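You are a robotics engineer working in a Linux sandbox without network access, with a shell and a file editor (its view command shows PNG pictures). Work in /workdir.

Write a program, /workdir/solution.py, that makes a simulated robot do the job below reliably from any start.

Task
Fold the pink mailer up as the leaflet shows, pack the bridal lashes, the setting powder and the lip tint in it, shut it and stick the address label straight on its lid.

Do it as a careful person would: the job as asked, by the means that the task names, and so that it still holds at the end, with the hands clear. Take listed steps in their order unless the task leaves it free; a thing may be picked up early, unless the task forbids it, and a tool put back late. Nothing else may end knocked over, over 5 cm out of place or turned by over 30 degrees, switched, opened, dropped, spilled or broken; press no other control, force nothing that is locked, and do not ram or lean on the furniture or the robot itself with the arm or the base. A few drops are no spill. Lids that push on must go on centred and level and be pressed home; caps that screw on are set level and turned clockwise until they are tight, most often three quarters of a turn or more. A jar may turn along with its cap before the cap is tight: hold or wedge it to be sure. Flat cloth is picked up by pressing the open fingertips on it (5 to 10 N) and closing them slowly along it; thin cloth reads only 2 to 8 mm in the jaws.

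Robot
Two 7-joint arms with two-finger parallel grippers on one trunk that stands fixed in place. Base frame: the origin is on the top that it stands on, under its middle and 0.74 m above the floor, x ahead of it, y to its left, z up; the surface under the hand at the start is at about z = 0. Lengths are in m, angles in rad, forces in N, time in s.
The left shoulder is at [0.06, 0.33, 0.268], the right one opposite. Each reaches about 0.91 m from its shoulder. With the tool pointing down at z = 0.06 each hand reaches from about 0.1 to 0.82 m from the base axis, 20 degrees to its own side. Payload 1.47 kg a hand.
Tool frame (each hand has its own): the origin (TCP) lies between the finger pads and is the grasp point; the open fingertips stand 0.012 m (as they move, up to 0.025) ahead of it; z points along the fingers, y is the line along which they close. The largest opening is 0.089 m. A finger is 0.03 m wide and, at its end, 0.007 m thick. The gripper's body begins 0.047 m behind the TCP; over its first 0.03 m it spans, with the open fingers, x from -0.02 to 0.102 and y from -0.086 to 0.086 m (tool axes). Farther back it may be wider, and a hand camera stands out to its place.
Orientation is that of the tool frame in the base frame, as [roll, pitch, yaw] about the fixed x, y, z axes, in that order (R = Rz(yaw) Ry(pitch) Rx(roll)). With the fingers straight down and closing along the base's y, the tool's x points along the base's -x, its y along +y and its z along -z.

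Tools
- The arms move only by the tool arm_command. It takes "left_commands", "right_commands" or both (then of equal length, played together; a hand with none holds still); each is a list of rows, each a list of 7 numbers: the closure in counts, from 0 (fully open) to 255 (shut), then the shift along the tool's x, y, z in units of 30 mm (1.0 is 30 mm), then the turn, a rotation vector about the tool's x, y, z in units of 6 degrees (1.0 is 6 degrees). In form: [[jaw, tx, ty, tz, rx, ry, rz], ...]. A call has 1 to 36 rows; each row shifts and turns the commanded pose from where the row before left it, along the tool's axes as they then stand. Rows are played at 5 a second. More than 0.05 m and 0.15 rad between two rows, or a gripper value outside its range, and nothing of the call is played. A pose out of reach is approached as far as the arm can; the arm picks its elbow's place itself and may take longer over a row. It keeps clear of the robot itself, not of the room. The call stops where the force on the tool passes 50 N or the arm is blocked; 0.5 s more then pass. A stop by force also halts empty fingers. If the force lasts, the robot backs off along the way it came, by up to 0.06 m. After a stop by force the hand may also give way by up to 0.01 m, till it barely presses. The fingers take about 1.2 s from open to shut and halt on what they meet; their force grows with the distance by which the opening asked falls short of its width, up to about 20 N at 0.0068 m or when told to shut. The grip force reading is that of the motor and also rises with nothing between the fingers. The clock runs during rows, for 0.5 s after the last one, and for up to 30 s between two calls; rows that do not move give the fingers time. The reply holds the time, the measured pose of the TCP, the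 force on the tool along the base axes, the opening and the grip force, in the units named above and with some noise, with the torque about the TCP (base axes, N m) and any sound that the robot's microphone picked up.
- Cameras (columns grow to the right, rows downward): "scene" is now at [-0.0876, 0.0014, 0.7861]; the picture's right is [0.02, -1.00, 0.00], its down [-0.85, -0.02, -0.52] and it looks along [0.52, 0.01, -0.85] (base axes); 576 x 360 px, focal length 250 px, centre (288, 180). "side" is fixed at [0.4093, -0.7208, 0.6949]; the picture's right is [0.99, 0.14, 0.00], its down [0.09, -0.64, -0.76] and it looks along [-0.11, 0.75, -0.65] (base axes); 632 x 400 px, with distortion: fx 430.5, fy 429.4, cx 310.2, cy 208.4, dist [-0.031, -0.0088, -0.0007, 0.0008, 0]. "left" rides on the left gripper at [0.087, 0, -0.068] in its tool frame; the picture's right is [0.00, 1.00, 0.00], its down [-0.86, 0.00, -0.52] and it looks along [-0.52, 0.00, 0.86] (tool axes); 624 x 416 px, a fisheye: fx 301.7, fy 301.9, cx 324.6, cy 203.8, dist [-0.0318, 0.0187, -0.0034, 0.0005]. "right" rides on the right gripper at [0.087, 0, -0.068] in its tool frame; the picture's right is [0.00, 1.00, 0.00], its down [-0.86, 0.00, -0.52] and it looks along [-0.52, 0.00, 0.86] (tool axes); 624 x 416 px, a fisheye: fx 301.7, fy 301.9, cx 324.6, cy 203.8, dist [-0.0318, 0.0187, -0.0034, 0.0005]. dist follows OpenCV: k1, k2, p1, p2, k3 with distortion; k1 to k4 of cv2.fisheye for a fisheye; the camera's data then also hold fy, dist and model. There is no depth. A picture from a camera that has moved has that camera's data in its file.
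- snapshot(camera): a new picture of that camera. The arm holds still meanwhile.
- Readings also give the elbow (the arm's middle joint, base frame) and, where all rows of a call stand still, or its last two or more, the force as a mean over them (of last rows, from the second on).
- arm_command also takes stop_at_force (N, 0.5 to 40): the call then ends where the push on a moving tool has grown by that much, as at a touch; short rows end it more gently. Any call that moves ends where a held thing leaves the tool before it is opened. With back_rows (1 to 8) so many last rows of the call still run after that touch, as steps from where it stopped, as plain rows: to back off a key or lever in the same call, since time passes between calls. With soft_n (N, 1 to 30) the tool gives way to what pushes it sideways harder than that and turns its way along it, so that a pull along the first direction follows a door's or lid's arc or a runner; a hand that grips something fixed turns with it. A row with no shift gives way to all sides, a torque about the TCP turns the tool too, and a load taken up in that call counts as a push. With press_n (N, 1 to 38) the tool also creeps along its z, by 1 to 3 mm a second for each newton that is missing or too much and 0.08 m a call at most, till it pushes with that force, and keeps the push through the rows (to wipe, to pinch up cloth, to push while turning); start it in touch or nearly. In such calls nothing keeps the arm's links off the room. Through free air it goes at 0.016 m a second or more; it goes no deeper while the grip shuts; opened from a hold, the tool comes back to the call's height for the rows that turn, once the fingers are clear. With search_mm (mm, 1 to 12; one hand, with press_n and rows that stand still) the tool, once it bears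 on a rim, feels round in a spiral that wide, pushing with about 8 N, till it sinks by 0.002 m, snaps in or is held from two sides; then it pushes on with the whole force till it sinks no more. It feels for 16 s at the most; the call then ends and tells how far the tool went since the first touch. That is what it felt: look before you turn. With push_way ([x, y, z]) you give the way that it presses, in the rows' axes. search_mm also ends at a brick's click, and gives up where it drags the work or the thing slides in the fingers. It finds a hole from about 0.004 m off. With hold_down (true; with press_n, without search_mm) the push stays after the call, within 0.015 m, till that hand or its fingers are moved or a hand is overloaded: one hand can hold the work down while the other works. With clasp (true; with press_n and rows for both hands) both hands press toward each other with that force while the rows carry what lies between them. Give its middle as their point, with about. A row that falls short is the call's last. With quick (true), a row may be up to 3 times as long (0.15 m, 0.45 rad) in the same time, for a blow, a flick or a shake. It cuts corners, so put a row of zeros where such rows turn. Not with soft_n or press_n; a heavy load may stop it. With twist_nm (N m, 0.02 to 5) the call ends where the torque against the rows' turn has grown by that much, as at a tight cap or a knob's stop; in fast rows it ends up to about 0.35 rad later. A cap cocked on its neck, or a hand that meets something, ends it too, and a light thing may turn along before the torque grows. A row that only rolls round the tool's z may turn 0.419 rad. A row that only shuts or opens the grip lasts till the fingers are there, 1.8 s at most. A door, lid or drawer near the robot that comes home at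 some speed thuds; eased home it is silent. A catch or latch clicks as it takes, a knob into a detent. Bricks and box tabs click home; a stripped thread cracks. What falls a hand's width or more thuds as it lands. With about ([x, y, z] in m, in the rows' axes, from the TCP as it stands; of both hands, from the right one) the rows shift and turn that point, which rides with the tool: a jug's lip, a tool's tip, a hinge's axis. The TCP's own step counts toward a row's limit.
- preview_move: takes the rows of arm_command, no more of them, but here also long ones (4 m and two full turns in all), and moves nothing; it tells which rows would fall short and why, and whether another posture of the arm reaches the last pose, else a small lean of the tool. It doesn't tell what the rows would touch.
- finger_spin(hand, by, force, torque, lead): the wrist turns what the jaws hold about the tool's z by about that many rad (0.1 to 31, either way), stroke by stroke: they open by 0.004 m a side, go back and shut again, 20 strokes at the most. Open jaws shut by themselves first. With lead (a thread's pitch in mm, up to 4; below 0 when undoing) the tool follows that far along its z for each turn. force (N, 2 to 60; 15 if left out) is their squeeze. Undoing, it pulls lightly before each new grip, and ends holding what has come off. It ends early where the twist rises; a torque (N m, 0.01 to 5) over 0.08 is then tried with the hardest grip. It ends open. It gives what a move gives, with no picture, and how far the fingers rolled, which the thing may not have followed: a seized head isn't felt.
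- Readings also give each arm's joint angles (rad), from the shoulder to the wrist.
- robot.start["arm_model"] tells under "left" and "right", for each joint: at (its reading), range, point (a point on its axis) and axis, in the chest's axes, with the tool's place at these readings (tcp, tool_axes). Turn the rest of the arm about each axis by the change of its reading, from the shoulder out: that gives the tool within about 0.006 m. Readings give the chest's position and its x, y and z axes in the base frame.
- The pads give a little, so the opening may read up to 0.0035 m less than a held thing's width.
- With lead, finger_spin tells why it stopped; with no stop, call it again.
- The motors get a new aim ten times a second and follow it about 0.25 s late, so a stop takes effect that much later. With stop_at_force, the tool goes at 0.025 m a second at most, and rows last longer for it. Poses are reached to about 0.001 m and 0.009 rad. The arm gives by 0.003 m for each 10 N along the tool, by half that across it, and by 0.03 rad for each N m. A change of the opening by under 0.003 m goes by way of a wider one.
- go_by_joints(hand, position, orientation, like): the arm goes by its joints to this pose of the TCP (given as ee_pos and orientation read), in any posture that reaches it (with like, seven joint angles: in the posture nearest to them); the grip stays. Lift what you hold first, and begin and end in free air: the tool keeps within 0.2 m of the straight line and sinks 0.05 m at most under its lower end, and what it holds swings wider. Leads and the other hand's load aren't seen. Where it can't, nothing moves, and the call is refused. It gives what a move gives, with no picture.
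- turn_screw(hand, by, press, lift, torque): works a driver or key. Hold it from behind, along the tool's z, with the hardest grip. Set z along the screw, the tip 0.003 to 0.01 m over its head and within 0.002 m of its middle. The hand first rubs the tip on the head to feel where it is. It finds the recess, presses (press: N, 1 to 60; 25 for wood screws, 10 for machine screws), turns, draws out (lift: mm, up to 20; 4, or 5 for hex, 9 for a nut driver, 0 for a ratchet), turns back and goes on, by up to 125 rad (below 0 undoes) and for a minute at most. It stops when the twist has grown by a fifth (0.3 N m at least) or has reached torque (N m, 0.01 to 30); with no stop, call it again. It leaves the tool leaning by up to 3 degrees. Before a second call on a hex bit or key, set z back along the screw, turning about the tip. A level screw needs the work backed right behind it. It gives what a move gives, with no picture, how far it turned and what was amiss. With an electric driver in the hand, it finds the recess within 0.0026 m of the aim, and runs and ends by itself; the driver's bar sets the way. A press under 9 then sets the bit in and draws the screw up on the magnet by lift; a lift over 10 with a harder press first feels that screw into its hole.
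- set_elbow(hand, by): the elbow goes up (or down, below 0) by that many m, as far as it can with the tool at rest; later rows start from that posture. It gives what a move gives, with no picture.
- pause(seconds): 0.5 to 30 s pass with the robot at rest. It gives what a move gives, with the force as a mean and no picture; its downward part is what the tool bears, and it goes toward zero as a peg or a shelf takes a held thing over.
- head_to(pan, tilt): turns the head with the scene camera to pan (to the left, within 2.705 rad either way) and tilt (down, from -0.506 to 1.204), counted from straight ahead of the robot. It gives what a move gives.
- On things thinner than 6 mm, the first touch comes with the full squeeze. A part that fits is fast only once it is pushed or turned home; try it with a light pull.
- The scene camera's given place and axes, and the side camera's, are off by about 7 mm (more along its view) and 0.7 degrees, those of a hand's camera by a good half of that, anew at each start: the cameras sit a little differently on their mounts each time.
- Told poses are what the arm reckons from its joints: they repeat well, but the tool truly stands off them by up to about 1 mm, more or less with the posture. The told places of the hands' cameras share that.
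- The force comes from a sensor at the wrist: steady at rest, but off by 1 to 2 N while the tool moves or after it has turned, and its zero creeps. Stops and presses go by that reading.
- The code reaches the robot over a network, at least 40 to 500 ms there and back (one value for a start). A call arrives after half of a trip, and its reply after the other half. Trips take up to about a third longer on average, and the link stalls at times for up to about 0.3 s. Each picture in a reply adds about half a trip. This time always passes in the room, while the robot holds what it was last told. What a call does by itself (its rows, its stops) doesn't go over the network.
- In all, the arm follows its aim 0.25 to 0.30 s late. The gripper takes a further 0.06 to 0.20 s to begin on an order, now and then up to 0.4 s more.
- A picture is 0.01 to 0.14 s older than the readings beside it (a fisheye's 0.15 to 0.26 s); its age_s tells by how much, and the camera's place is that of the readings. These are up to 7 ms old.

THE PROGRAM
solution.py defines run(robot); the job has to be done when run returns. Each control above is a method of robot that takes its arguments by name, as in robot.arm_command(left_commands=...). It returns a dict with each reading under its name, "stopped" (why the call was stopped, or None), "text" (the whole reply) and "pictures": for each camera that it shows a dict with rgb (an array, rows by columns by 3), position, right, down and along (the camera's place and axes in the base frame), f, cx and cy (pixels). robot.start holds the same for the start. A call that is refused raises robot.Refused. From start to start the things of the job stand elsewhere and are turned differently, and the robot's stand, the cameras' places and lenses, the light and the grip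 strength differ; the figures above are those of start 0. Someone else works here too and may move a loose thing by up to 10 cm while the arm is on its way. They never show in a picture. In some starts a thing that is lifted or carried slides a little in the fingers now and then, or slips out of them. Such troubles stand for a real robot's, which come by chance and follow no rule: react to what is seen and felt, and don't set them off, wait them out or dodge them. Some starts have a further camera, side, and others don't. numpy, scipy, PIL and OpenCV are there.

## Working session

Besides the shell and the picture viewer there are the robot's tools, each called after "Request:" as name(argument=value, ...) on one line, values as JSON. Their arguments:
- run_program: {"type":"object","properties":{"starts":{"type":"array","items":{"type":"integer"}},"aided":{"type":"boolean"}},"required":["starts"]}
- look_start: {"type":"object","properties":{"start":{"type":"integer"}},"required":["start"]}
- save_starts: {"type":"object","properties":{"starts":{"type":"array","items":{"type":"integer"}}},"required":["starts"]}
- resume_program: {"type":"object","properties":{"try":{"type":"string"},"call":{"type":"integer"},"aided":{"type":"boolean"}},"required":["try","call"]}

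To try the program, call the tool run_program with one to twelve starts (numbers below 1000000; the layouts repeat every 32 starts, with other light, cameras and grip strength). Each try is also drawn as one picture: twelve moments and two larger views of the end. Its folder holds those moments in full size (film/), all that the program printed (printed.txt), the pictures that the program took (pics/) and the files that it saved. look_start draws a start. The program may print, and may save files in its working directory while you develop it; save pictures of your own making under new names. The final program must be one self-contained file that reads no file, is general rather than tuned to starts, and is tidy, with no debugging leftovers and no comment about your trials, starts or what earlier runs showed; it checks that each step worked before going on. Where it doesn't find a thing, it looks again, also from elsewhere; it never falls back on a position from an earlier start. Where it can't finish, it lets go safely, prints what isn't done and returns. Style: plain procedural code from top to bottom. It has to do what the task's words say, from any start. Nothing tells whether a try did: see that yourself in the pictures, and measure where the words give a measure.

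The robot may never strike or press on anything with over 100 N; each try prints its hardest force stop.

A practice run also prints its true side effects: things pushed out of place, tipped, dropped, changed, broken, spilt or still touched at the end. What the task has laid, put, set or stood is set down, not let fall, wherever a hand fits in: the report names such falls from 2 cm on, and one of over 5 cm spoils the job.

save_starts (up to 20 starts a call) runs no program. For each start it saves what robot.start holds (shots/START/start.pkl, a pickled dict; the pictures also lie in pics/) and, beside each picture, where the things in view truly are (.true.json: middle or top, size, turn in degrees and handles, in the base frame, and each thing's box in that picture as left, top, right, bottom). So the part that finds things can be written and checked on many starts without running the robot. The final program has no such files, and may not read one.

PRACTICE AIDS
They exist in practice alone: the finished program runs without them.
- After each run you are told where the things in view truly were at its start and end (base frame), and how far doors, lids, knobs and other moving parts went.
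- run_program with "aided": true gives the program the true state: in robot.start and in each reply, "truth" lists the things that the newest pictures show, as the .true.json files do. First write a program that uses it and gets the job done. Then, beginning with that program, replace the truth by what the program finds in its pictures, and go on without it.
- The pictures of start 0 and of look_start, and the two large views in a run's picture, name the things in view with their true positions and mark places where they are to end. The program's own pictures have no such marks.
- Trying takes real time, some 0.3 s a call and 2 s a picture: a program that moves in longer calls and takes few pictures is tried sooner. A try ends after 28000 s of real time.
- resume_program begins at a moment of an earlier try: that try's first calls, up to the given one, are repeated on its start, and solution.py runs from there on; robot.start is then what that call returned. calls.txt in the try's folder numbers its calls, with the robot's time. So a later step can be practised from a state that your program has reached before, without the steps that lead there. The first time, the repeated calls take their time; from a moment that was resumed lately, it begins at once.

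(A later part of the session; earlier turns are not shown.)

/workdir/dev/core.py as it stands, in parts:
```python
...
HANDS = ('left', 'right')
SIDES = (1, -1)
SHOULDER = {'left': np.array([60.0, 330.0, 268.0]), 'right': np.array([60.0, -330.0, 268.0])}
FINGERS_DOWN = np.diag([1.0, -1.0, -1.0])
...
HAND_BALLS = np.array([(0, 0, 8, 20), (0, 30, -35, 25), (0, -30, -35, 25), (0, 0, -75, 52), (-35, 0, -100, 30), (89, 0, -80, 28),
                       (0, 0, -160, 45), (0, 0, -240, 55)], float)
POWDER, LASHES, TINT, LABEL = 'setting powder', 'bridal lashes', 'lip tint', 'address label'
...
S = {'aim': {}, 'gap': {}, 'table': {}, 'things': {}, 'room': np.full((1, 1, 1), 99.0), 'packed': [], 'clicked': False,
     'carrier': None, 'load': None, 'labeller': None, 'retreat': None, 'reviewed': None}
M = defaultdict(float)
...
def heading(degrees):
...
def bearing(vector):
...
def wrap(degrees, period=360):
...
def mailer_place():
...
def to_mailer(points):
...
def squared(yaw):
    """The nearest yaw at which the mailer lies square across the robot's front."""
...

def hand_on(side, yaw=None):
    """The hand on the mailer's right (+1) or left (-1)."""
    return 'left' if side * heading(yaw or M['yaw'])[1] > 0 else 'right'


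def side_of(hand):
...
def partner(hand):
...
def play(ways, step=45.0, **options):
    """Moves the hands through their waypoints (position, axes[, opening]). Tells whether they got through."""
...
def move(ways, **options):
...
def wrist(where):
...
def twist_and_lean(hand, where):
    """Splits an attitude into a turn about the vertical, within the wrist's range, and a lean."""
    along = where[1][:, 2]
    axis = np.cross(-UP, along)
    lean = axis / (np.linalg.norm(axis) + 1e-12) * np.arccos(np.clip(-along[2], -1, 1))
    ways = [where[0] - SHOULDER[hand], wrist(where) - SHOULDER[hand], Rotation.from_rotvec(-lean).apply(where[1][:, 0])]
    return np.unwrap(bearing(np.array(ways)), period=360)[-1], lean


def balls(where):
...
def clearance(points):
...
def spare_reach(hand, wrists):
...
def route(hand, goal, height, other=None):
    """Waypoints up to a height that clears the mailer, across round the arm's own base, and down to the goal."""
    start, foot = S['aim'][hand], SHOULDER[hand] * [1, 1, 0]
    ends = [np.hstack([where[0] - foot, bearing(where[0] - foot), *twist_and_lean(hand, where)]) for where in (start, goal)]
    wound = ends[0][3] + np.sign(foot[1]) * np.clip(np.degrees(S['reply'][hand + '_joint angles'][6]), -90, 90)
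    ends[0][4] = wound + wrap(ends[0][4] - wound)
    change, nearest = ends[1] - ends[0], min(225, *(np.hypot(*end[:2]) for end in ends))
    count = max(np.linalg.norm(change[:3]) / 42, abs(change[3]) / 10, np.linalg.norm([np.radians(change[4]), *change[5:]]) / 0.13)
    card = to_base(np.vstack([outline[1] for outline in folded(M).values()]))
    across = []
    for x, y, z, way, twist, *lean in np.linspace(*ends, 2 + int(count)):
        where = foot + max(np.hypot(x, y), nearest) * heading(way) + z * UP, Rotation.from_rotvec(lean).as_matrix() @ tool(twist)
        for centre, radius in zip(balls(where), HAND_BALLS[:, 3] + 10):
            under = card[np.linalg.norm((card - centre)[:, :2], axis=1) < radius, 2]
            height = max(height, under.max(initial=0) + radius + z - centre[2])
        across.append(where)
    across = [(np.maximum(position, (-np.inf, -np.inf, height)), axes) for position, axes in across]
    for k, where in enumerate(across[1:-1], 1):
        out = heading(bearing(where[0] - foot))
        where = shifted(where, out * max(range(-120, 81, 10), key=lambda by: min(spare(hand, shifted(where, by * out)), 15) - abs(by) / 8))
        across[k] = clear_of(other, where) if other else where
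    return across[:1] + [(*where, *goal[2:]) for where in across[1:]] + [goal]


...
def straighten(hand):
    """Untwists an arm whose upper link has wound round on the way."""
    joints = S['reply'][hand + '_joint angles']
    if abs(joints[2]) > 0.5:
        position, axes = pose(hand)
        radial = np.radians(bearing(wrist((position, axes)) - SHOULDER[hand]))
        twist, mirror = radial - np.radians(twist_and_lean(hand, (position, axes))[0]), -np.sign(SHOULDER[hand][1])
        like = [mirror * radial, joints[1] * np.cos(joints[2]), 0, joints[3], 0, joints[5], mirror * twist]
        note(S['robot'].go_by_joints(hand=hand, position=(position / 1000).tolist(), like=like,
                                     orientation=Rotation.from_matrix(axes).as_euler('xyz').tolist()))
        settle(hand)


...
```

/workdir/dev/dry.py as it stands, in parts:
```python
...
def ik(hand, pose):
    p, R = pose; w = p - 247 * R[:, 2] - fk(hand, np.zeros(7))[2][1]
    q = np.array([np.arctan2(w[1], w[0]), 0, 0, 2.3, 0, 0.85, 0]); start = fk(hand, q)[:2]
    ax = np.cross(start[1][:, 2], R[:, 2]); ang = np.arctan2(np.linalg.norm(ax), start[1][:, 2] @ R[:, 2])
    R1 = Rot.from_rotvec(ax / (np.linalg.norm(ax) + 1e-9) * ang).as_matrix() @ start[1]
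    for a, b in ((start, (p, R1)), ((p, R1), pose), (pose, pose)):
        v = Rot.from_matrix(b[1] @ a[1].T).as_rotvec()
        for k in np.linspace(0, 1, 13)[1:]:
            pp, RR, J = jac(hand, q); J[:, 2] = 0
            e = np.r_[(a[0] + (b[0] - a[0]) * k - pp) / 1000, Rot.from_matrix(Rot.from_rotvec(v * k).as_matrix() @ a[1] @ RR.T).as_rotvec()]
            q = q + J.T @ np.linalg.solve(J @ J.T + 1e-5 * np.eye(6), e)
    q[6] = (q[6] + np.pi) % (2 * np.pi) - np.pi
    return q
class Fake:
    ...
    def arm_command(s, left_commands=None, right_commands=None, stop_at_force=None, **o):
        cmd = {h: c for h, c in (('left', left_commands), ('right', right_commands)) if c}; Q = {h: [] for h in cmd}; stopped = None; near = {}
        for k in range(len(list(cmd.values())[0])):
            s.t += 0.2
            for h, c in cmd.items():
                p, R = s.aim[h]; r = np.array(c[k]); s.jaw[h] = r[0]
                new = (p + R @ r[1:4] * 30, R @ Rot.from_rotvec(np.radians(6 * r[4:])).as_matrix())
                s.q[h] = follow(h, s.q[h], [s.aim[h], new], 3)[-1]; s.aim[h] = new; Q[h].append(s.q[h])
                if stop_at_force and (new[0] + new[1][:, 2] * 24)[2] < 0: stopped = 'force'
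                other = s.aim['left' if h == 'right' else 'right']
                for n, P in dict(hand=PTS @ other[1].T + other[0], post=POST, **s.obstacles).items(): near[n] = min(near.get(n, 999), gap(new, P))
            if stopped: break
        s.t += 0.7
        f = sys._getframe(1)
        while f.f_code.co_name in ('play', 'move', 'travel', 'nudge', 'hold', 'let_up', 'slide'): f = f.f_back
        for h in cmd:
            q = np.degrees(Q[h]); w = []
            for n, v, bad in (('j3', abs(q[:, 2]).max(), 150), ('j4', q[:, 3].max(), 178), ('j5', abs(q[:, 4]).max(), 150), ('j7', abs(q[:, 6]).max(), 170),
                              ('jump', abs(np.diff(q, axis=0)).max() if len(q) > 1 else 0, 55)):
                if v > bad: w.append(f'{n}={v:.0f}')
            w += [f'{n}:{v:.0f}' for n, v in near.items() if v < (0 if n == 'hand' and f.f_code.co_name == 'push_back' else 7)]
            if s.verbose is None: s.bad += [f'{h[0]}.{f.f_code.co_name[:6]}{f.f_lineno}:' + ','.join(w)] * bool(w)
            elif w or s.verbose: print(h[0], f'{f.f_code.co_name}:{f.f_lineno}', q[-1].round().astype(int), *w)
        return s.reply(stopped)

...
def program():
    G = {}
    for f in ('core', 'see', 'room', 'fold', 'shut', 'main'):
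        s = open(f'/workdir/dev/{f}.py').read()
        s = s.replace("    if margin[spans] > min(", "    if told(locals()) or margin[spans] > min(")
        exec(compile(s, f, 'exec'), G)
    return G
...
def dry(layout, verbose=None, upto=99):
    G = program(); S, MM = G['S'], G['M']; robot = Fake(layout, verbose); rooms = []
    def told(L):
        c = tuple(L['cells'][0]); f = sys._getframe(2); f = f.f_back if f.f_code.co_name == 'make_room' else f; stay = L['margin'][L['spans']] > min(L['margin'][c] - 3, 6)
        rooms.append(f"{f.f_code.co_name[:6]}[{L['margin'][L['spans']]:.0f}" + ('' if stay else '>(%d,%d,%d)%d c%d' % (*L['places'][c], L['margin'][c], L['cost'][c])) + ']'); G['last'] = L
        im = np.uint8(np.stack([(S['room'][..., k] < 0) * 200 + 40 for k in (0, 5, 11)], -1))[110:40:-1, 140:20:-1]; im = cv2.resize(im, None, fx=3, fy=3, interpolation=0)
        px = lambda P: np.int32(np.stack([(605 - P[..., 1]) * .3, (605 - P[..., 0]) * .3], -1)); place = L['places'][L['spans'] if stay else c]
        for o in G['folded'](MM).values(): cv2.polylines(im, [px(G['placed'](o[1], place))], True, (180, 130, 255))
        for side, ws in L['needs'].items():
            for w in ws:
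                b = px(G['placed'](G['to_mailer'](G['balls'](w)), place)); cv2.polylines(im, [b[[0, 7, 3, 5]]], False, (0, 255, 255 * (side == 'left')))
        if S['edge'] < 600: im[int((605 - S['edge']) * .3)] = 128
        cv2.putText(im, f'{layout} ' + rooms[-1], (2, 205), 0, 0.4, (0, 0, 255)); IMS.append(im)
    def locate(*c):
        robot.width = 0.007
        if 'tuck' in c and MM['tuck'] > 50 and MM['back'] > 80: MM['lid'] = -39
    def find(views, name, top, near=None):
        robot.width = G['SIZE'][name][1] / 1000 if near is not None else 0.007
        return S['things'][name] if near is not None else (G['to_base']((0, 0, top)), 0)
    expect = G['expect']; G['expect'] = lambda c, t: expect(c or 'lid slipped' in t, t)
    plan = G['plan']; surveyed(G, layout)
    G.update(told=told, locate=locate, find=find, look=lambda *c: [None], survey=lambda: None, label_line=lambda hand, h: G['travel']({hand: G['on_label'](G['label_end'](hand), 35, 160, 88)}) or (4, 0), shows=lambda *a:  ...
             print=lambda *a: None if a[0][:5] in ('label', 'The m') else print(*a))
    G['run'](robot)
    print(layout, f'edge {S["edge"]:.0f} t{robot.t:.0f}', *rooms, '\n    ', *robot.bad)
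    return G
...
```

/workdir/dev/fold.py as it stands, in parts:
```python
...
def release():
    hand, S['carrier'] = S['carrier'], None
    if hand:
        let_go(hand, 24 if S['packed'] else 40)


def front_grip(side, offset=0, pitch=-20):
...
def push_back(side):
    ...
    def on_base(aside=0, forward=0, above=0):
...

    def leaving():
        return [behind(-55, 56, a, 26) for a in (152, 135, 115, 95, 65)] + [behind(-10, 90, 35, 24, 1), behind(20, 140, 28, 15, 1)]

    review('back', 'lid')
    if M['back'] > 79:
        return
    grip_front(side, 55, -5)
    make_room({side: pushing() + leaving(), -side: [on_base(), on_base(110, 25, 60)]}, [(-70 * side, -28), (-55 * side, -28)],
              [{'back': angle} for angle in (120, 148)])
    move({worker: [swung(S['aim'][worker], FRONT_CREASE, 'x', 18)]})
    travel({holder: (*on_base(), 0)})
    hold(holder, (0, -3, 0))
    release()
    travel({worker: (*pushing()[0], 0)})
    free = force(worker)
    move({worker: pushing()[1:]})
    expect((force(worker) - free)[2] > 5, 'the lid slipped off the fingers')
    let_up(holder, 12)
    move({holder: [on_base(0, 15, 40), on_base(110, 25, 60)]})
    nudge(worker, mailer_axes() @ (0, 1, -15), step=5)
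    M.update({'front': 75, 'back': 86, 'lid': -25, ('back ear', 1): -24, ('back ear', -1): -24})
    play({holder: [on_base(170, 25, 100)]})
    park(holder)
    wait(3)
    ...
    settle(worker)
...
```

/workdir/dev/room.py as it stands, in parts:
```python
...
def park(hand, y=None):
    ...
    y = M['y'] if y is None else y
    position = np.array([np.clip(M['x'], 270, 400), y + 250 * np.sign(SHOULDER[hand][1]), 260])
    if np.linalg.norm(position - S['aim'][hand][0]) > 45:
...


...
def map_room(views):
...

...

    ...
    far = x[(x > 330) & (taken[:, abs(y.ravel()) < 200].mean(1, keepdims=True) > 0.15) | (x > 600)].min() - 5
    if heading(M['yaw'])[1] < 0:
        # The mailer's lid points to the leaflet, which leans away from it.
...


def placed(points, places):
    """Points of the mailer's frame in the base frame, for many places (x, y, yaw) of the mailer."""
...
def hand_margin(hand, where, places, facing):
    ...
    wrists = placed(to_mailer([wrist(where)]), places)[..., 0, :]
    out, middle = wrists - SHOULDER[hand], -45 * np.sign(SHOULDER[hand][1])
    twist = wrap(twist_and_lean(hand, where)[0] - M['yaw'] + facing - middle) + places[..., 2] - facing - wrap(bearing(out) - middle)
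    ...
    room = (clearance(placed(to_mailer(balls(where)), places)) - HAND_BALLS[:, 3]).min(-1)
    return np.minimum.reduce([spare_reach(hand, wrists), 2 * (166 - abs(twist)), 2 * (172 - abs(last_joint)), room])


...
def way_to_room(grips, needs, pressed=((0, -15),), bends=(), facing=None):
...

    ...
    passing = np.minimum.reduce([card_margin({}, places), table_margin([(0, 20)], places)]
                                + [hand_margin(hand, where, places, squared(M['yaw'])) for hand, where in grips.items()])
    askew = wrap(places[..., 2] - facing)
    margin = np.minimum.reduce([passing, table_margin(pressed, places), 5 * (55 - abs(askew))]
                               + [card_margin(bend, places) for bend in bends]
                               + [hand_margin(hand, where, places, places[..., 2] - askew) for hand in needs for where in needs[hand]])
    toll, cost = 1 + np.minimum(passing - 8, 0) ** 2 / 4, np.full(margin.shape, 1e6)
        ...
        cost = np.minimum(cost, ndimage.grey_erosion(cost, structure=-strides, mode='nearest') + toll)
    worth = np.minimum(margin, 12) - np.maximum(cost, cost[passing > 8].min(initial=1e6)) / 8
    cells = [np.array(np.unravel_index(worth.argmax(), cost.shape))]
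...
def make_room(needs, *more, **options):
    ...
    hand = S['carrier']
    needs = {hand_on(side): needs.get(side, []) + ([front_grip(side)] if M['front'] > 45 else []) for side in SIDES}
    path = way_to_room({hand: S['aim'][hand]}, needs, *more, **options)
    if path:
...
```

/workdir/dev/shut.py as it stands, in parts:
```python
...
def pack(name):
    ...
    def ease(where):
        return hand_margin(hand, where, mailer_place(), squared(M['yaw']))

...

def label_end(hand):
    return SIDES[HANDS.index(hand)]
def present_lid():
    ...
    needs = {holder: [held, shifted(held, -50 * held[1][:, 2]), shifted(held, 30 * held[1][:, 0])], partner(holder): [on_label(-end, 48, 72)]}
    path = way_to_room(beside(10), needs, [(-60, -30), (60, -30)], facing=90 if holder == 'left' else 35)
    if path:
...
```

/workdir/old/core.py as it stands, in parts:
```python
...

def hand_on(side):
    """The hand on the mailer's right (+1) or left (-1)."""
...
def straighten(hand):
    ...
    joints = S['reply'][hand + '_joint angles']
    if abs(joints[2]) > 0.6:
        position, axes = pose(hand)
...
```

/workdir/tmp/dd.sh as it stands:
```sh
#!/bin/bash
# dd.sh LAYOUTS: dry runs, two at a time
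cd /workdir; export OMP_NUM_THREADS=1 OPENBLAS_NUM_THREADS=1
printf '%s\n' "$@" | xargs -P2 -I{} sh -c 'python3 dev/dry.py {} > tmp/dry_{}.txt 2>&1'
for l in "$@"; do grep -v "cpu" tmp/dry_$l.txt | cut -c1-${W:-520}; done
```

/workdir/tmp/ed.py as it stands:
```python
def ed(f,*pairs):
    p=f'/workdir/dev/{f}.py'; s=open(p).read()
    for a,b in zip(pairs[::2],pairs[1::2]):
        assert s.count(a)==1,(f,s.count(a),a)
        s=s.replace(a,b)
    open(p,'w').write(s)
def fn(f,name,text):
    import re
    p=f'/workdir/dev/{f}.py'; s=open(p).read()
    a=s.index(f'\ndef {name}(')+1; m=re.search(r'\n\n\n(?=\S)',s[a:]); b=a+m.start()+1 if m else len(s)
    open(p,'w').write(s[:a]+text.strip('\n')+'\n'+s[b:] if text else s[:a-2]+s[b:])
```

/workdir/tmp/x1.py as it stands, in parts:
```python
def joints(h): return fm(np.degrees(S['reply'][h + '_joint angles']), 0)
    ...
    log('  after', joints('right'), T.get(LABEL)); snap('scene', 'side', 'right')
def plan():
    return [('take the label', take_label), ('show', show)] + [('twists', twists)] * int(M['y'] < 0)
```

```bash
cd /workdir && cat > tmp/e.py <<'EOF'
exec(open('tmp/ed.py').read())
ed('room', "    return np.minimum.reduce([spare_reach(hand, wrists), 2 * (166 - abs(twist)), 2 * (172 - abs(last_joint)), room])",
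"""    turning = np.interp([LEFTWARD[hand] * twist, abs(last_joint) - 8], (-360, -163, -155, 160, 192, 197, 360), (-400, 0, 14, 14, 4, 0, -400))
    return np.minimum.reduce([spare_reach(hand, wrists), *turning, room])""",
"-45 * np.sign(SHOULDER[hand][1])", "-45 * LEFTWARD[hand]", "250 * np.sign(SHOULDER[hand][1])", "250 * LEFTWARD[hand]")
ed('core', "SHOULDER = {", "LEFTWARD = {'left': 1, 'right': -1}\nSHOULDER = {",
"    return np.unwrap(bearing(np.array(ways)), period=360)[-1], lean", "    return np.unwrap(bearing(np.array(ways)) + (0, 17 * LEFTWARD[hand], 0), period=360)[-1], lean",
"np.sign(foot[1]) * np.clip", "LEFTWARD[hand] * np.clip", "-np.sign(SHOULDER[hand][1])", "-LEFTWARD[hand]",
"    if abs(joints[2]) > 0.5:", "    if abs(joints[2]) > 0.6:")
fn('shut', 'label_end', '')
s = open('dev/shut.py').read()
import re
s = re.sub(r'label_end\((\w+)\)', r'LEFTWARD[\1]', s); open('dev/shut.py', 'w').write(s)
s = open('dev/dry.py').read().replace("abs(q[:, 6]).max(), 170)", "abs(q[:, 6]).max(), 195)").replace("G['label_end'](hand)", "G['LEFTWARD'][hand]").replace("abs(q[:, 4]).max(), 150)", "abs(q[:, 4]).max(), 170)").replace("else 7)]", "else 3)]")
s = s.replace("""rooms.append(f"{f.f_code.co_name[:6]}[{L['margin'][L['spans']]:.0f}" + ('' if stay else '>(%d,%d,%d)%d c%d' % (*L['places'][c], L['margin'][c], L['cost'][c])) + ']')""",
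"""rooms.append(f"{f.f_code.co_name[:6]}[" + (f"{L['margin'][L['spans']]:.0f}" if stay else '%d,%d,%d:%d' % (*L['places'][c], L['margin'][c]) + ' c%d' % L['cost'][c] * int(L['cost'][c] > 70)) + ']')""")
open('dev/dry.py', 'w').write(s)
EOF
python3 tmp/e.py; python3 dev/mk.py; W=400 tmp/dd.sh 18 19 23 11
```

```text
Trying to take the label: it stayed on its feeder.
Trying to take the label: it stayed on its feeder.
Trying to take the label: it stayed on its feeder.
Not done: take the label, lay the label on, press the label down.
18 edge inf t693 lift_l[119,144,-113:13] lift_l[249,84,-73:1 c81] push_b[219,64,-63:-2] fold_e[309,284,-103:3] right_[249,74,-58:4] roll_s[409,-86,-68:12] fold_e[13] roll_s[319,104,-98:12] fold_w[319,104,-73:12] fold_w[309,94,-78:14] bend_t[309,-36,-73:11] close_[319,-76,-88:11] presen[199,34,-23:-33] 
     l.let_go16:post:0 l.pick_u50:j4=620,j5=1080 l.pick_u58:j4=618,j5=1077 l.set_do38:j4=655,j5=1079,j7=210 l.set_do40:j4=652,j5=1030,j7=205 l.set_do42:j4=655,j5=1033,j7=208 l.pack83:j4=657,j5=1035,j7=210 l.park10:j4=657,j5=1076,j7=210 l.sight13:j4=641,j5=1079 l.pick_u50:j4=620,j5=1089 l.pick_u58:j4=618,j5=1091 l.set_do38:j4=655,j5=1089,j7=213 l.set_do40:j4=653,j5=1041,j7=210 l.set_do42:j4=657,j5=
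Trying to take the label: it stayed on its feeder.
Trying to take the label: it stayed on its feeder.
Trying to take the label: it stayed on its feeder.
Not done: take the label, lay the label on, press the label down.
19 edge inf t686 lift_l[141,194,-105:3] lift_l[251,64,-80:8] push_b[221,54,-85:-9] fold_e[351,274,-85:-9] right_[231,54,-65:6] roll_s[371,-106,-75:12] fold_e[361,-116,-85:12] roll_s[341,94,-100:11] fold_w[311,94,-75:14] fold_w[301,94,-90:14] bend_t[311,-46,-75:12] close_[301,-46,-90:11] presen[271,24,-25:-38] 
     l.raise_70:post:2 r.push_b193:post:2 r.push_b200:post:3 r.push_b201:j4=179,post:0 r.push_b204:j4=184 r.park10:j4=184 l.pick_u50:j4=238 l.pick_u58:j4=233 l.set_do38:j4=266 l.set_do40:j4=262 l.set_do42:j4=267 l.pack83:j4=269 l.park10:j4=269 l.sight13:j4=265 l.pick_u50:j4=239 l.pick_u58:j4=234 l.set_do38:j4=266 l.set_do40:j4=263 l.set_do42:j4=268 l.pack83:j4=271 l.park10:j4=271 l.fold_w105:j4=26
Trying to take the label: it stayed on its feeder.
Trying to take the label: it stayed on its feeder.
Trying to take the label: it stayed on its feeder.
Not done: take the label, lay the label on, press the label down.
23 edge inf t670 lift_l[122,-159,-73:13] lift_l[252,-79,-103:4] push_b[212,-69,-118:-7] fold_e[302,11,-108:11] right_[312,111,-83:7] roll_s[322,-109,-83:9] fold_e[362,-189,-88:-3] roll_s[322,31,-98:-3] fold_w[6] fold_w[312,31,-103:13] bend_t[262,-69,-73:9] close_[242,-29,-88:8] presen[2,-89,-13:3 c81] 
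     r.let_go16:post:0 r.push_b196:post:1 l.fold_e237:jump=59 r.roll_s283:j7=237 r.roll_s286:j7=234 r.let_go16:j7=251 r.press_293:j7=252 r.press_294:j7=250 r.press_295:j7=252 r.park10:j7=253 l.park10:post:0
Trying to take the label: it stayed on its feeder.
Trying to take the label: it stayed on its feeder.
Trying to take the label: it stayed on its feeder.
Not done: take the label, lay the label on, press the label down.
11 edge inf t687 lift_l[116,-164,-69:13] lift_l[256,-74,-104:8] push_b[226,-74,-119:-6] fold_e[296,-14,-109:12] right_[316,76,-84:13] roll_s[336,-124,-79:11] fold_e[356,-274,-94:-3] roll_s[416,-54,-114:-5 c267] pack[356,-94,-84:14 c192] fold_w[326,-74,-74:12] fold_w[286,-74,-94:14] bend_t[276,-64,-74:10] close_[246,-4,-94:10] presen[6,-94,-9:1 c81] 
     r.roll_s283:j7=246 r.roll_s286:j7=254 r.let_go16:j7=244 r.press_293:j7=227 r.press_294:j7=227 r.press_295:j7=225 r.park10:j7=224 r.bend_t132:j5=183,jump=101 r.bend_t134:j5=196 r.let_go16:j5=193 r.bend_t136:j5=195 r.park10:j5=201 r.park10:j5=211,j7=226 l.park10:post:0
```

```bash
cd /workdir && cat > tmp/e.py <<'EOF'
exec(open('tmp/ed.py').read())
ed('shut', "else 35)", "else 48)")
ed('dry', """        exec(compile(s, f, 'exec'), G)""", """        s = s.replace("    return np.minimum.reduce([spare_reach(hand, wrists), *turning", "    S['parts'] = [spare_reach(hand, wrists), *turning, room]; return np.minimum.reduce([spare_reach(hand, wrists), *turning")
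        exec(compile(s, f, 'exec'), G)""",
"""        im = np.uint8(np.stack""", """        k = L['spans'] if stay else c; P = L['places'][k]; why = {'card': min(G['card_margin'](b, P) for b in [{}, *L['bends']])}
        for h, ws in L['needs'].items():
            for n, w in enumerate(ws + [L['grips'][h]] if h in L['grips'] else ws):
                G['hand_margin'](h, w, P, P[2] - L['askew'][k]); why.update({f'{h[0]}{n}{t}': v for t, v in zip(('reach', 'tw', 'j7', 'room'), S['parts'])})
        if L['margin'][k] < 5: rooms[-1] += '{' + ' '.join(f'{n}{why[n]:.0f}' for n in sorted(why, key=why.get)[:3]) + '}'
        im = np.uint8(np.stack""",
"np.linspace(0, 1, 13)[1:]", "np.linspace(0, 1, 41)[1:]", "q = np.array([np.arctan2(w[1], w[0]), 0,", "q = np.array([np.arctan2(w[1], w[0]) * (-1 if hand == 'left' else 1), 0,",
"        return S['things'][name] if near is not None", "        return None if S['labeller'] else S['things'][name] if near is not None")
EOF
python3 tmp/e.py; python3 dev/mk.py; W=600 tmp/dd.sh 18 19 23 7
```

```text
18 edge inf t677 lift_l[119,144,-113:13] lift_l[249,84,-73:1 c81]{card1 l3reach1 l0room6} push_b[219,64,-63:-2]{l18room-3 l21reach-2 card1} fold_e[309,284,-103:3]{l6room3 l1room4 l10reach6} right_[249,74,-58:4]{l0room5 l5j75 l5reach5} roll_s[409,-86,-68:12] fold_e[13] roll_s[319,104,-98:12] fold_w[319,104,-73:12] fold_w[309,94,-78:14] bend_t[309,-36,-73:11] close_[319,-76,-88:11] presen[179,54,-13:-39]{r0room-40 r2room-39 r1room-37} 
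     l.let_go16:post:0 r.bend_t132:jump=85 r.bend_t134:j3=174,j4=178,jump=408 r.let_go16:j3=270,j4=780,j5=507,j7=372,jump=633 r.bend_t136:j3=275,j4=1275,j5=582,j7=612,jump=321 r.park10:j3=737,j4=1383,j5=771,j7=989,jump=228 r.park10:j3=733,j4=1342,j5=804,j7=766 l.presen209:post:2 r.presen209:post:2 l.presen210:post:2 r.presen210:post:2 r.take_l219:j4=181,post:3 r.take_l225:j4=180 r.lay_la247:j4=182,post:0 r.lay_la250:post:0 r.lay_la254:post:0 r.lay_la255:post:0 r.park10:j4=193,post:0
19 edge inf t677 lift_l[141,194,-105:3]{r0room4 l1room5 card9} lift_l[251,64,-80:8] push_b[221,54,-85:-9]{r1reach-9 l21reach-7 card-5} fold_e[351,274,-85:-9]{l4reach-10 l1room-9 l5reach-4} right_[231,54,-65:6] roll_s[371,-106,-75:12] fold_e[361,-116,-85:12] roll_s[341,94,-100:11] fold_w[311,94,-75:14] fold_w[301,94,-90:14] bend_t[311,-46,-75:12] close_[301,-46,-90:11] presen[201,54,-15:-40]{r1room-40 r0room-37 r2room-37} 
     l.raise_70:post:2 r.push_b193:post:2 r.push_b200:post:3 r.push_b201:j4=179,post:0 r.push_b204:j4=184 r.park10:j4=184 r.bend_t134:jump=61 r.lay_la247:j5=227,post:0 r.lay_la250:j5=232,post:0 r.lay_la254:j5=231,post:0 r.lay_la255:j5=229,post:0 r.park10:j4=188,j5=228,post:0
23 edge inf t669 lift_l[122,-159,-73:13] lift_l[252,-79,-103:4]{card4 r3reach6 r4room12} push_b[212,-69,-118:-7]{r21reach-8 r18room-4 r21j7-3} fold_e[302,11,-108:11] right_[312,111,-83:7] roll_s[322,-109,-83:9] fold_e[362,-189,-88:-3]{r0room-3 r1room1 r4reach1} roll_s[322,31,-98:-3]{r0tw-3 r0reach-3 r0j77} fold_w[6] fold_w[312,31,-103:13] bend_t[262,-69,-73:9] close_[242,-29,-88:8] presen[12,-99,-8:-5 c73]{r0reach-4 card5 r1room6} 
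     r.let_go16:post:0 r.push_b196:post:1 l.fold_e237:jump=59 r.roll_s283:j7=237 r.roll_s286:j7=234 r.let_go16:j7=251 r.press_293:j7=252 r.press_294:j7=250 r.press_295:j7=252 r.park10:j7=253 l.park10:post:0 r.lay_la247:j4=198 r.park10:j4=196,hand:0
7 edge inf t670 lift_l[115,156,-113:13] lift_l[275,86,-78:13] push_b[245,56,-78:-1]{r0room-1 r1room-0 r1reach1} fold_e[375,276,-83:7] right_[255,56,-73:12] roll_s[375,-104,-73:12] fold_e[355,-124,-83:12] roll_s[355,76,-103:12] fold_w[325,76,-83:14] fold_w[325,76,-93:13] bend_t[325,26,-68:12] close_[305,16,-88:12] presen[185,56,-13:-40]{r0room-41 r1room-39 r2room-35} 
     r.push_b204:j4=181 r.park10:j4=181 r.take_l219:j4=182,post:1 r.take_l225:j4=181 r.lay_la247:j4=182,post:0 r.lay_la250:post:0 r.lay_la254:post:0 r.lay_la255:post:0 r.park10:j4=193,post:0
```

```bash
cd /workdir && cat > tmp/e.py <<'EOF'
exec(open('tmp/ed.py').read())
fn('room', 'hand_margin', '''
def hand_margin(hand, where, places, gripping=False):
    """How much reach, wrist turn and room a hand has to spare in a pose that rides with the mailer."""
    wrists = placed(to_mailer([wrist(where)]), places)[..., 0, :]
    out = wrists - SHOULDER[hand]
    distance, way = np.linalg.norm(out, axis=-1), bearing(out) - places[..., 2] + M['yaw']
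    twist = LEFTWARD[hand] * (twist_and_lean(hand, where)[0] - way)
    twist = twist if gripping else 17 + wrap(twist - 17)
    dip = np.radians(np.interp(distance, (300, 500, 660), (65, 56, 37))) - np.arcsin(out[..., 2] / distance)
    forearm = np.stack([np.cos(dip) * np.cos(np.radians(way)), np.cos(dip) * np.sin(np.radians(way)), -np.sin(dip)], -1) @ where[1][:, :2]
    last_joint = abs(twist + wrap(LEFTWARD[hand] * bearing(forearm) - twist))
    elbow_swing = np.linalg.norm(forearm, axis=-1) * np.sin(np.radians(np.clip(last_joint - 175, -90, 90)))
    turning = np.interp(twist, (-360, -163, -155, 160, 192, 197, 360), (-400, 0, 14, 14, 4, 0, -400))
    room = (clearance(placed(to_mailer(balls(where)), places)) - HAND_BALLS[:, 3]).min(-1)
    return np.minimum.reduce([spare_reach(hand, wrists), turning, 13 - 45 * elbow_swing, room])
''')
ed('room', "hand_margin(hand, where, places, squared(M['yaw']))", "hand_margin(hand, where, places, True)", "places, places[..., 2] - askew)", "places)",
"    askew = wrap(places[..., 2] - facing)\n", "", "abs(askew)", "abs(wrap(places[..., 2] - facing))",
"""    needs = {hand_on(side): needs.get(side, []) + ([front_grip(side)] if M['front'] > 45 else []) for side in SIDES}
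""", """    needs = {hand_on(side): needs.get(side, []) for side in SIDES}
    if M['front'] > 45:
        needs[partner(hand)].append(front_grip(-side_of(hand)))
""")
ed('shut', "mailer_place(), squared(M['yaw']))", "mailer_place())", "else 48)", "else 40)")
ed('core', "def hand_on(side, yaw=None):", "def hand_on(side):", "heading(yaw or M['yaw'])", "heading(M['yaw'])")
ed('fold', "[on_base(), on_base(110, 25, 60)]", "[on_base(), on_base(90, 25, 60)]", "    move({holder: [on_base(0, 15, 40)", "    play({holder: [on_base(0, 15, 40)")
fn('main', 'plan', '''
def plan():
    """The steps of the job. Which wall is creased first depends on whether the lid lies toward the robot or away from it."""
    if hand_on(1) == 'left':
        side = -1
        creasing = [('raise the front wall', raise_front, -side), ('crease the back wall', lever_back, side)]
    else:
        side = side_of(HANDS[int(M['y'] < 0)])
        creasing = [('crease the back wall', lift_lid, side), ('raise the front wall', raise_front, -side)]
    return [*creasing, ('raise the back wall', push_back, side), ('lock one side', make_side, side), ('lock the other side', make_side, -side),
            *[(f'pack the {name}', pack, name) for name in (POWDER, LASHES, TINT)],
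            ('fold one wing', fold_wing, side), ('fold the other wing', fold_wing, -side), ('bend the tuck flap', bend_tuck, -side),
            ('shut the lid', close_lid, side), ('make room for the label', present_lid), ('take the label', take_label),
            ('lay the label on', lay_label), ('press the label down', press_label)]
''')
ed('dry', '''"    return np.minimum.reduce([spare_reach(hand, wrists), *turning", "    S['parts'] = [spare_reach(hand, wrists), *turning, room]; return np.minimum.reduce([spare_reach(hand, wrists), *turning"''',
'''"    return np.minimum.reduce([spare_reach(hand, wrists), turning", "    S['parts'] = [spare_reach(hand, wrists), turning, 13 - 45 * elbow_swing, room]; return np.minimum.reduce([spare_reach(hand, wrists), turning"''',
"(h, w, P, P[2] - L['askew'][k])", "(h, w, P)",
"            if s.verbose is None: s.bad +=", "            if q[:, 3].max() > 200 or abs(q[:, 4]).max() > 200: s.q[h] = ik(h, s.aim[h])\n            if s.verbose is None: s.bad +=")
EOF
python3 tmp/e.py; python3 dev/mk.py; W=480 tmp/dd.sh 18 19 23 8 16 29
```

```text
18 edge inf t635 lift_l[119,144,-113:13] lift_l[249,84,-73:1 c81]{card1 l3reach1 l0room6} push_b[209,64,-63:1]{card1 l21tw5 l18room5} fold_e[309,284,-103:3]{l6room3 l1room4 l10reach6} right_[249,84,-43:14] roll_s[329,134,-88:12] fold_e[329,54,-73:14] roll_s[7] fold_w[319,54,-73:12] fold_w[9] bend_t[309,-36,-73:11] close_[319,-76,-88:11] presen[399,-176,2:12] 
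     l.push_b192:post:2 l.let_go16:post:0 l.push_b196:post:0 r.roll_s283:j7=214 r.roll_s286:j7=224 r.let_go16:j7=211 r.press_293:j7=209 r.press_294:j7=209 r.press_295:j7=209 r.park10:j7=209 r.take_l219:j4=181,post:3 r.take_l225:j4=180
19 edge inf t652 lift_l[141,194,-105:3]{r0room4 l1room5 card9} lift_l[251,64,-80:8] push_b[221,54,-85:-5]{card-5 l20room-4 r0room-3} fold_e[311,-116,-85:0]{l5j70 l4j71 l0room4} right_[281,-66,-45:14] roll_s[331,-126,-80:13] fold_e[351,-136,-80:14] roll_s[331,-136,-90:12] fold_w[291,-96,-80:12] fold_w[13] bend_t[13] close_[301,-96,-90:12] presen[331,-96,15:11] 
     l.raise_70:post:2 r.push_b193:post:2 r.push_b200:post:3 r.push_b201:j4=179,post:0 r.push_b204:j4=184 r.park10:j4=184
23 edge inf t647 lift_l[122,-159,-73:13] lift_l[252,-79,-103:4]{card4 r3reach6 r4room12} push_b[222,-79,-123:0]{r18room0 r21tw3 r21j75} fold_e[362,141,-128:0]{r7tw0 r0reach1 r2j71} right_[292,81,-138:11] roll_s[342,131,-103:12] fold_e[13] roll_s[322,121,-93:12] fold_w[302,101,-103:11] fold_w[12] bend_t[352,191,-88:14] close_[232,-29,-83:12] presen[212,-69,27:13] 
     r.fold_e233:jump=56 r.fold_e235:j3=154,jump=86 r.fold_e237:j3=211 r.park10:j3=233,j5=185 l.bend_t132:jump=58 l.bend_t134:jump=68
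8 edge inf t733 lift_l[149,155,-99:12] lift_l[249,65,-84:13] push_b[239,65,-79:9] fold_e[349,275,-94:12] right_[249,95,-39:11] roll_s[339,155,-84:12] fold_e[329,205,-139:14] roll_s[329,205,-134:14] fold_w[309,325,-119:-5 c80]{r0room-2 r0tw2 r0j73} fold_w[309,345,-94:12] bend_t[339,305,-144:5] close_[329,275,-139:10] presen[89,55,-249:-80 c294]{r3room-8 card-5 l0tw4} 
     r.push_b204:j4=180 r.park10:j4=180 r.park10:post:0 l.press_266:post:3
16 edge inf t689 lift_l[130,155,-105:11] lift_l[240,65,-80:9] push_b[200,75,-60:0]{card0 l21tw1 l21reach2} fold_e[310,285,-100:0]{l1room-0 l10reach2 l4reach2} right_[230,85,-40:13] roll_s[320,125,-90:12] fold_e[310,95,-80:6] roll_s[300,105,-95:12] fold_w[300,85,-75:14] fold_w[270,65,-95:14] bend_t[320,-125,-85:13] close_[300,5,-140:13] presen[60,35,-260:-25 c596]{l1room-13 r0room-7 card-5} 
     r.park10:j3=161 r.park10:j3=161 l.raise_70:post:0 l.push_b192:post:0 l.let_go16:post:0 l.push_b196:post:0 l.presen209:post:1 r.presen209:post:1 l.presen209:post:2 r.presen209:post:2 l.presen210:post:2 r.presen210:post:2 r.take_l219:post:1 r.take_l225:post:0 r.lay_la247:post:0 r.lay_la250:post:0 r.lay_la254:post:0 l.press_263:post:0 l.press_265:post:0 l.press_266:post:0 l.press_267:post:0 l.press_265:post:0 l.press_266:post:0 l.press_267:post:0 l.press_265:post:0 l.press_
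29 edge inf t639 lift_l[137,-151,-77:13] lift_l[257,-81,-102:4]{card5 r4room5 r3reach6} push_b[217,-81,-122:2]{r18room3 r21tw3 r21reach3} fold_e[317,119,-97:0]{r5j7-0 r4j70 r0room1} right_[297,69,-137:12] roll_s[347,109,-102:12] fold_e[357,109,-97:14] roll_s[337,119,-92:11] fold_w[327,89,-107:11] fold_w[327,89,-97:14] bend_t[307,89,-102:12] close_[277,-1,-77:13] presen[237,-81,18:12] 
     r.let_go16:post:2 l.roll_s283:j7=203 l.roll_s286:j7=217 l.let_go16:j7=199 r.park10:j4=178
```

```bash
cd /workdir && cat > tmp/e.py <<'EOF'
exec(open('tmp/ed.py').read())
ed('room', "    margin = np.minimum.reduce([passing,", "    askew = abs(wrap(places[..., 2] - facing))\n    margin = np.minimum.reduce([passing,", "55 - abs(wrap(places[..., 2] - facing))", "55 - askew",
"    worth = np.minimum(margin, 12) - ", "    worth = np.minimum(margin, 12) - (askew / 22) ** 2 - ")
EOF
python3 tmp/e.py; python3 dev/mk.py; W=330 tmp/dd.sh 8 16
```

```text
8 edge inf t638 lift_l[159,155,-94:12] lift_l[249,65,-84:13] push_b[239,65,-79:9] fold_e[349,275,-94:12] right_[259,55,-69:10] roll_s[299,105,-94:12] fold_e[259,25,-69:9] roll_s[8] fold_w[259,25,-79:13] fold_w[259,25,-84:14] bend_t[319,-35,-74:12] close_[309,-45,-89:12] presen[279,-35,31:12] 
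     r.push_b204:j4=180 r.park10:j4=180 r.roll_s283:j7=215 r.roll_s286:j7=227 r.let_go16:j7=211 r.press_293:j7=206 r.press_294:j7=206 r.press_295:j7=205 r.park10:j7=205 r.bend_t132:jump=71 r.bend_t134:jump=68
16 edge inf t660 lift_l[130,155,-105:11] lift_l[240,65,-80:9] push_b[200,75,-60:0]{card0 l21tw1 l21reach2} fold_e[310,285,-100:0]{l1room-0 l10reach2 l4reach2} right_[220,65,-50:14] roll_s[300,105,-95:12] fold_e[310,85,-80:6] roll_s[300,105,-95:12] fold_w[280,65,-80:14] fold_w[270,65,-95:14] bend_t[320,-125,-85:13] close_[250,25,
     r.park10:j3=161 r.park10:j3=161 l.raise_70:post:0 l.push_b192:post:0 l.let_go16:post:0 l.push_b196:post:0 r.take_l219:j4=181,post:1 r.take_l225:j4=179,post:0
```

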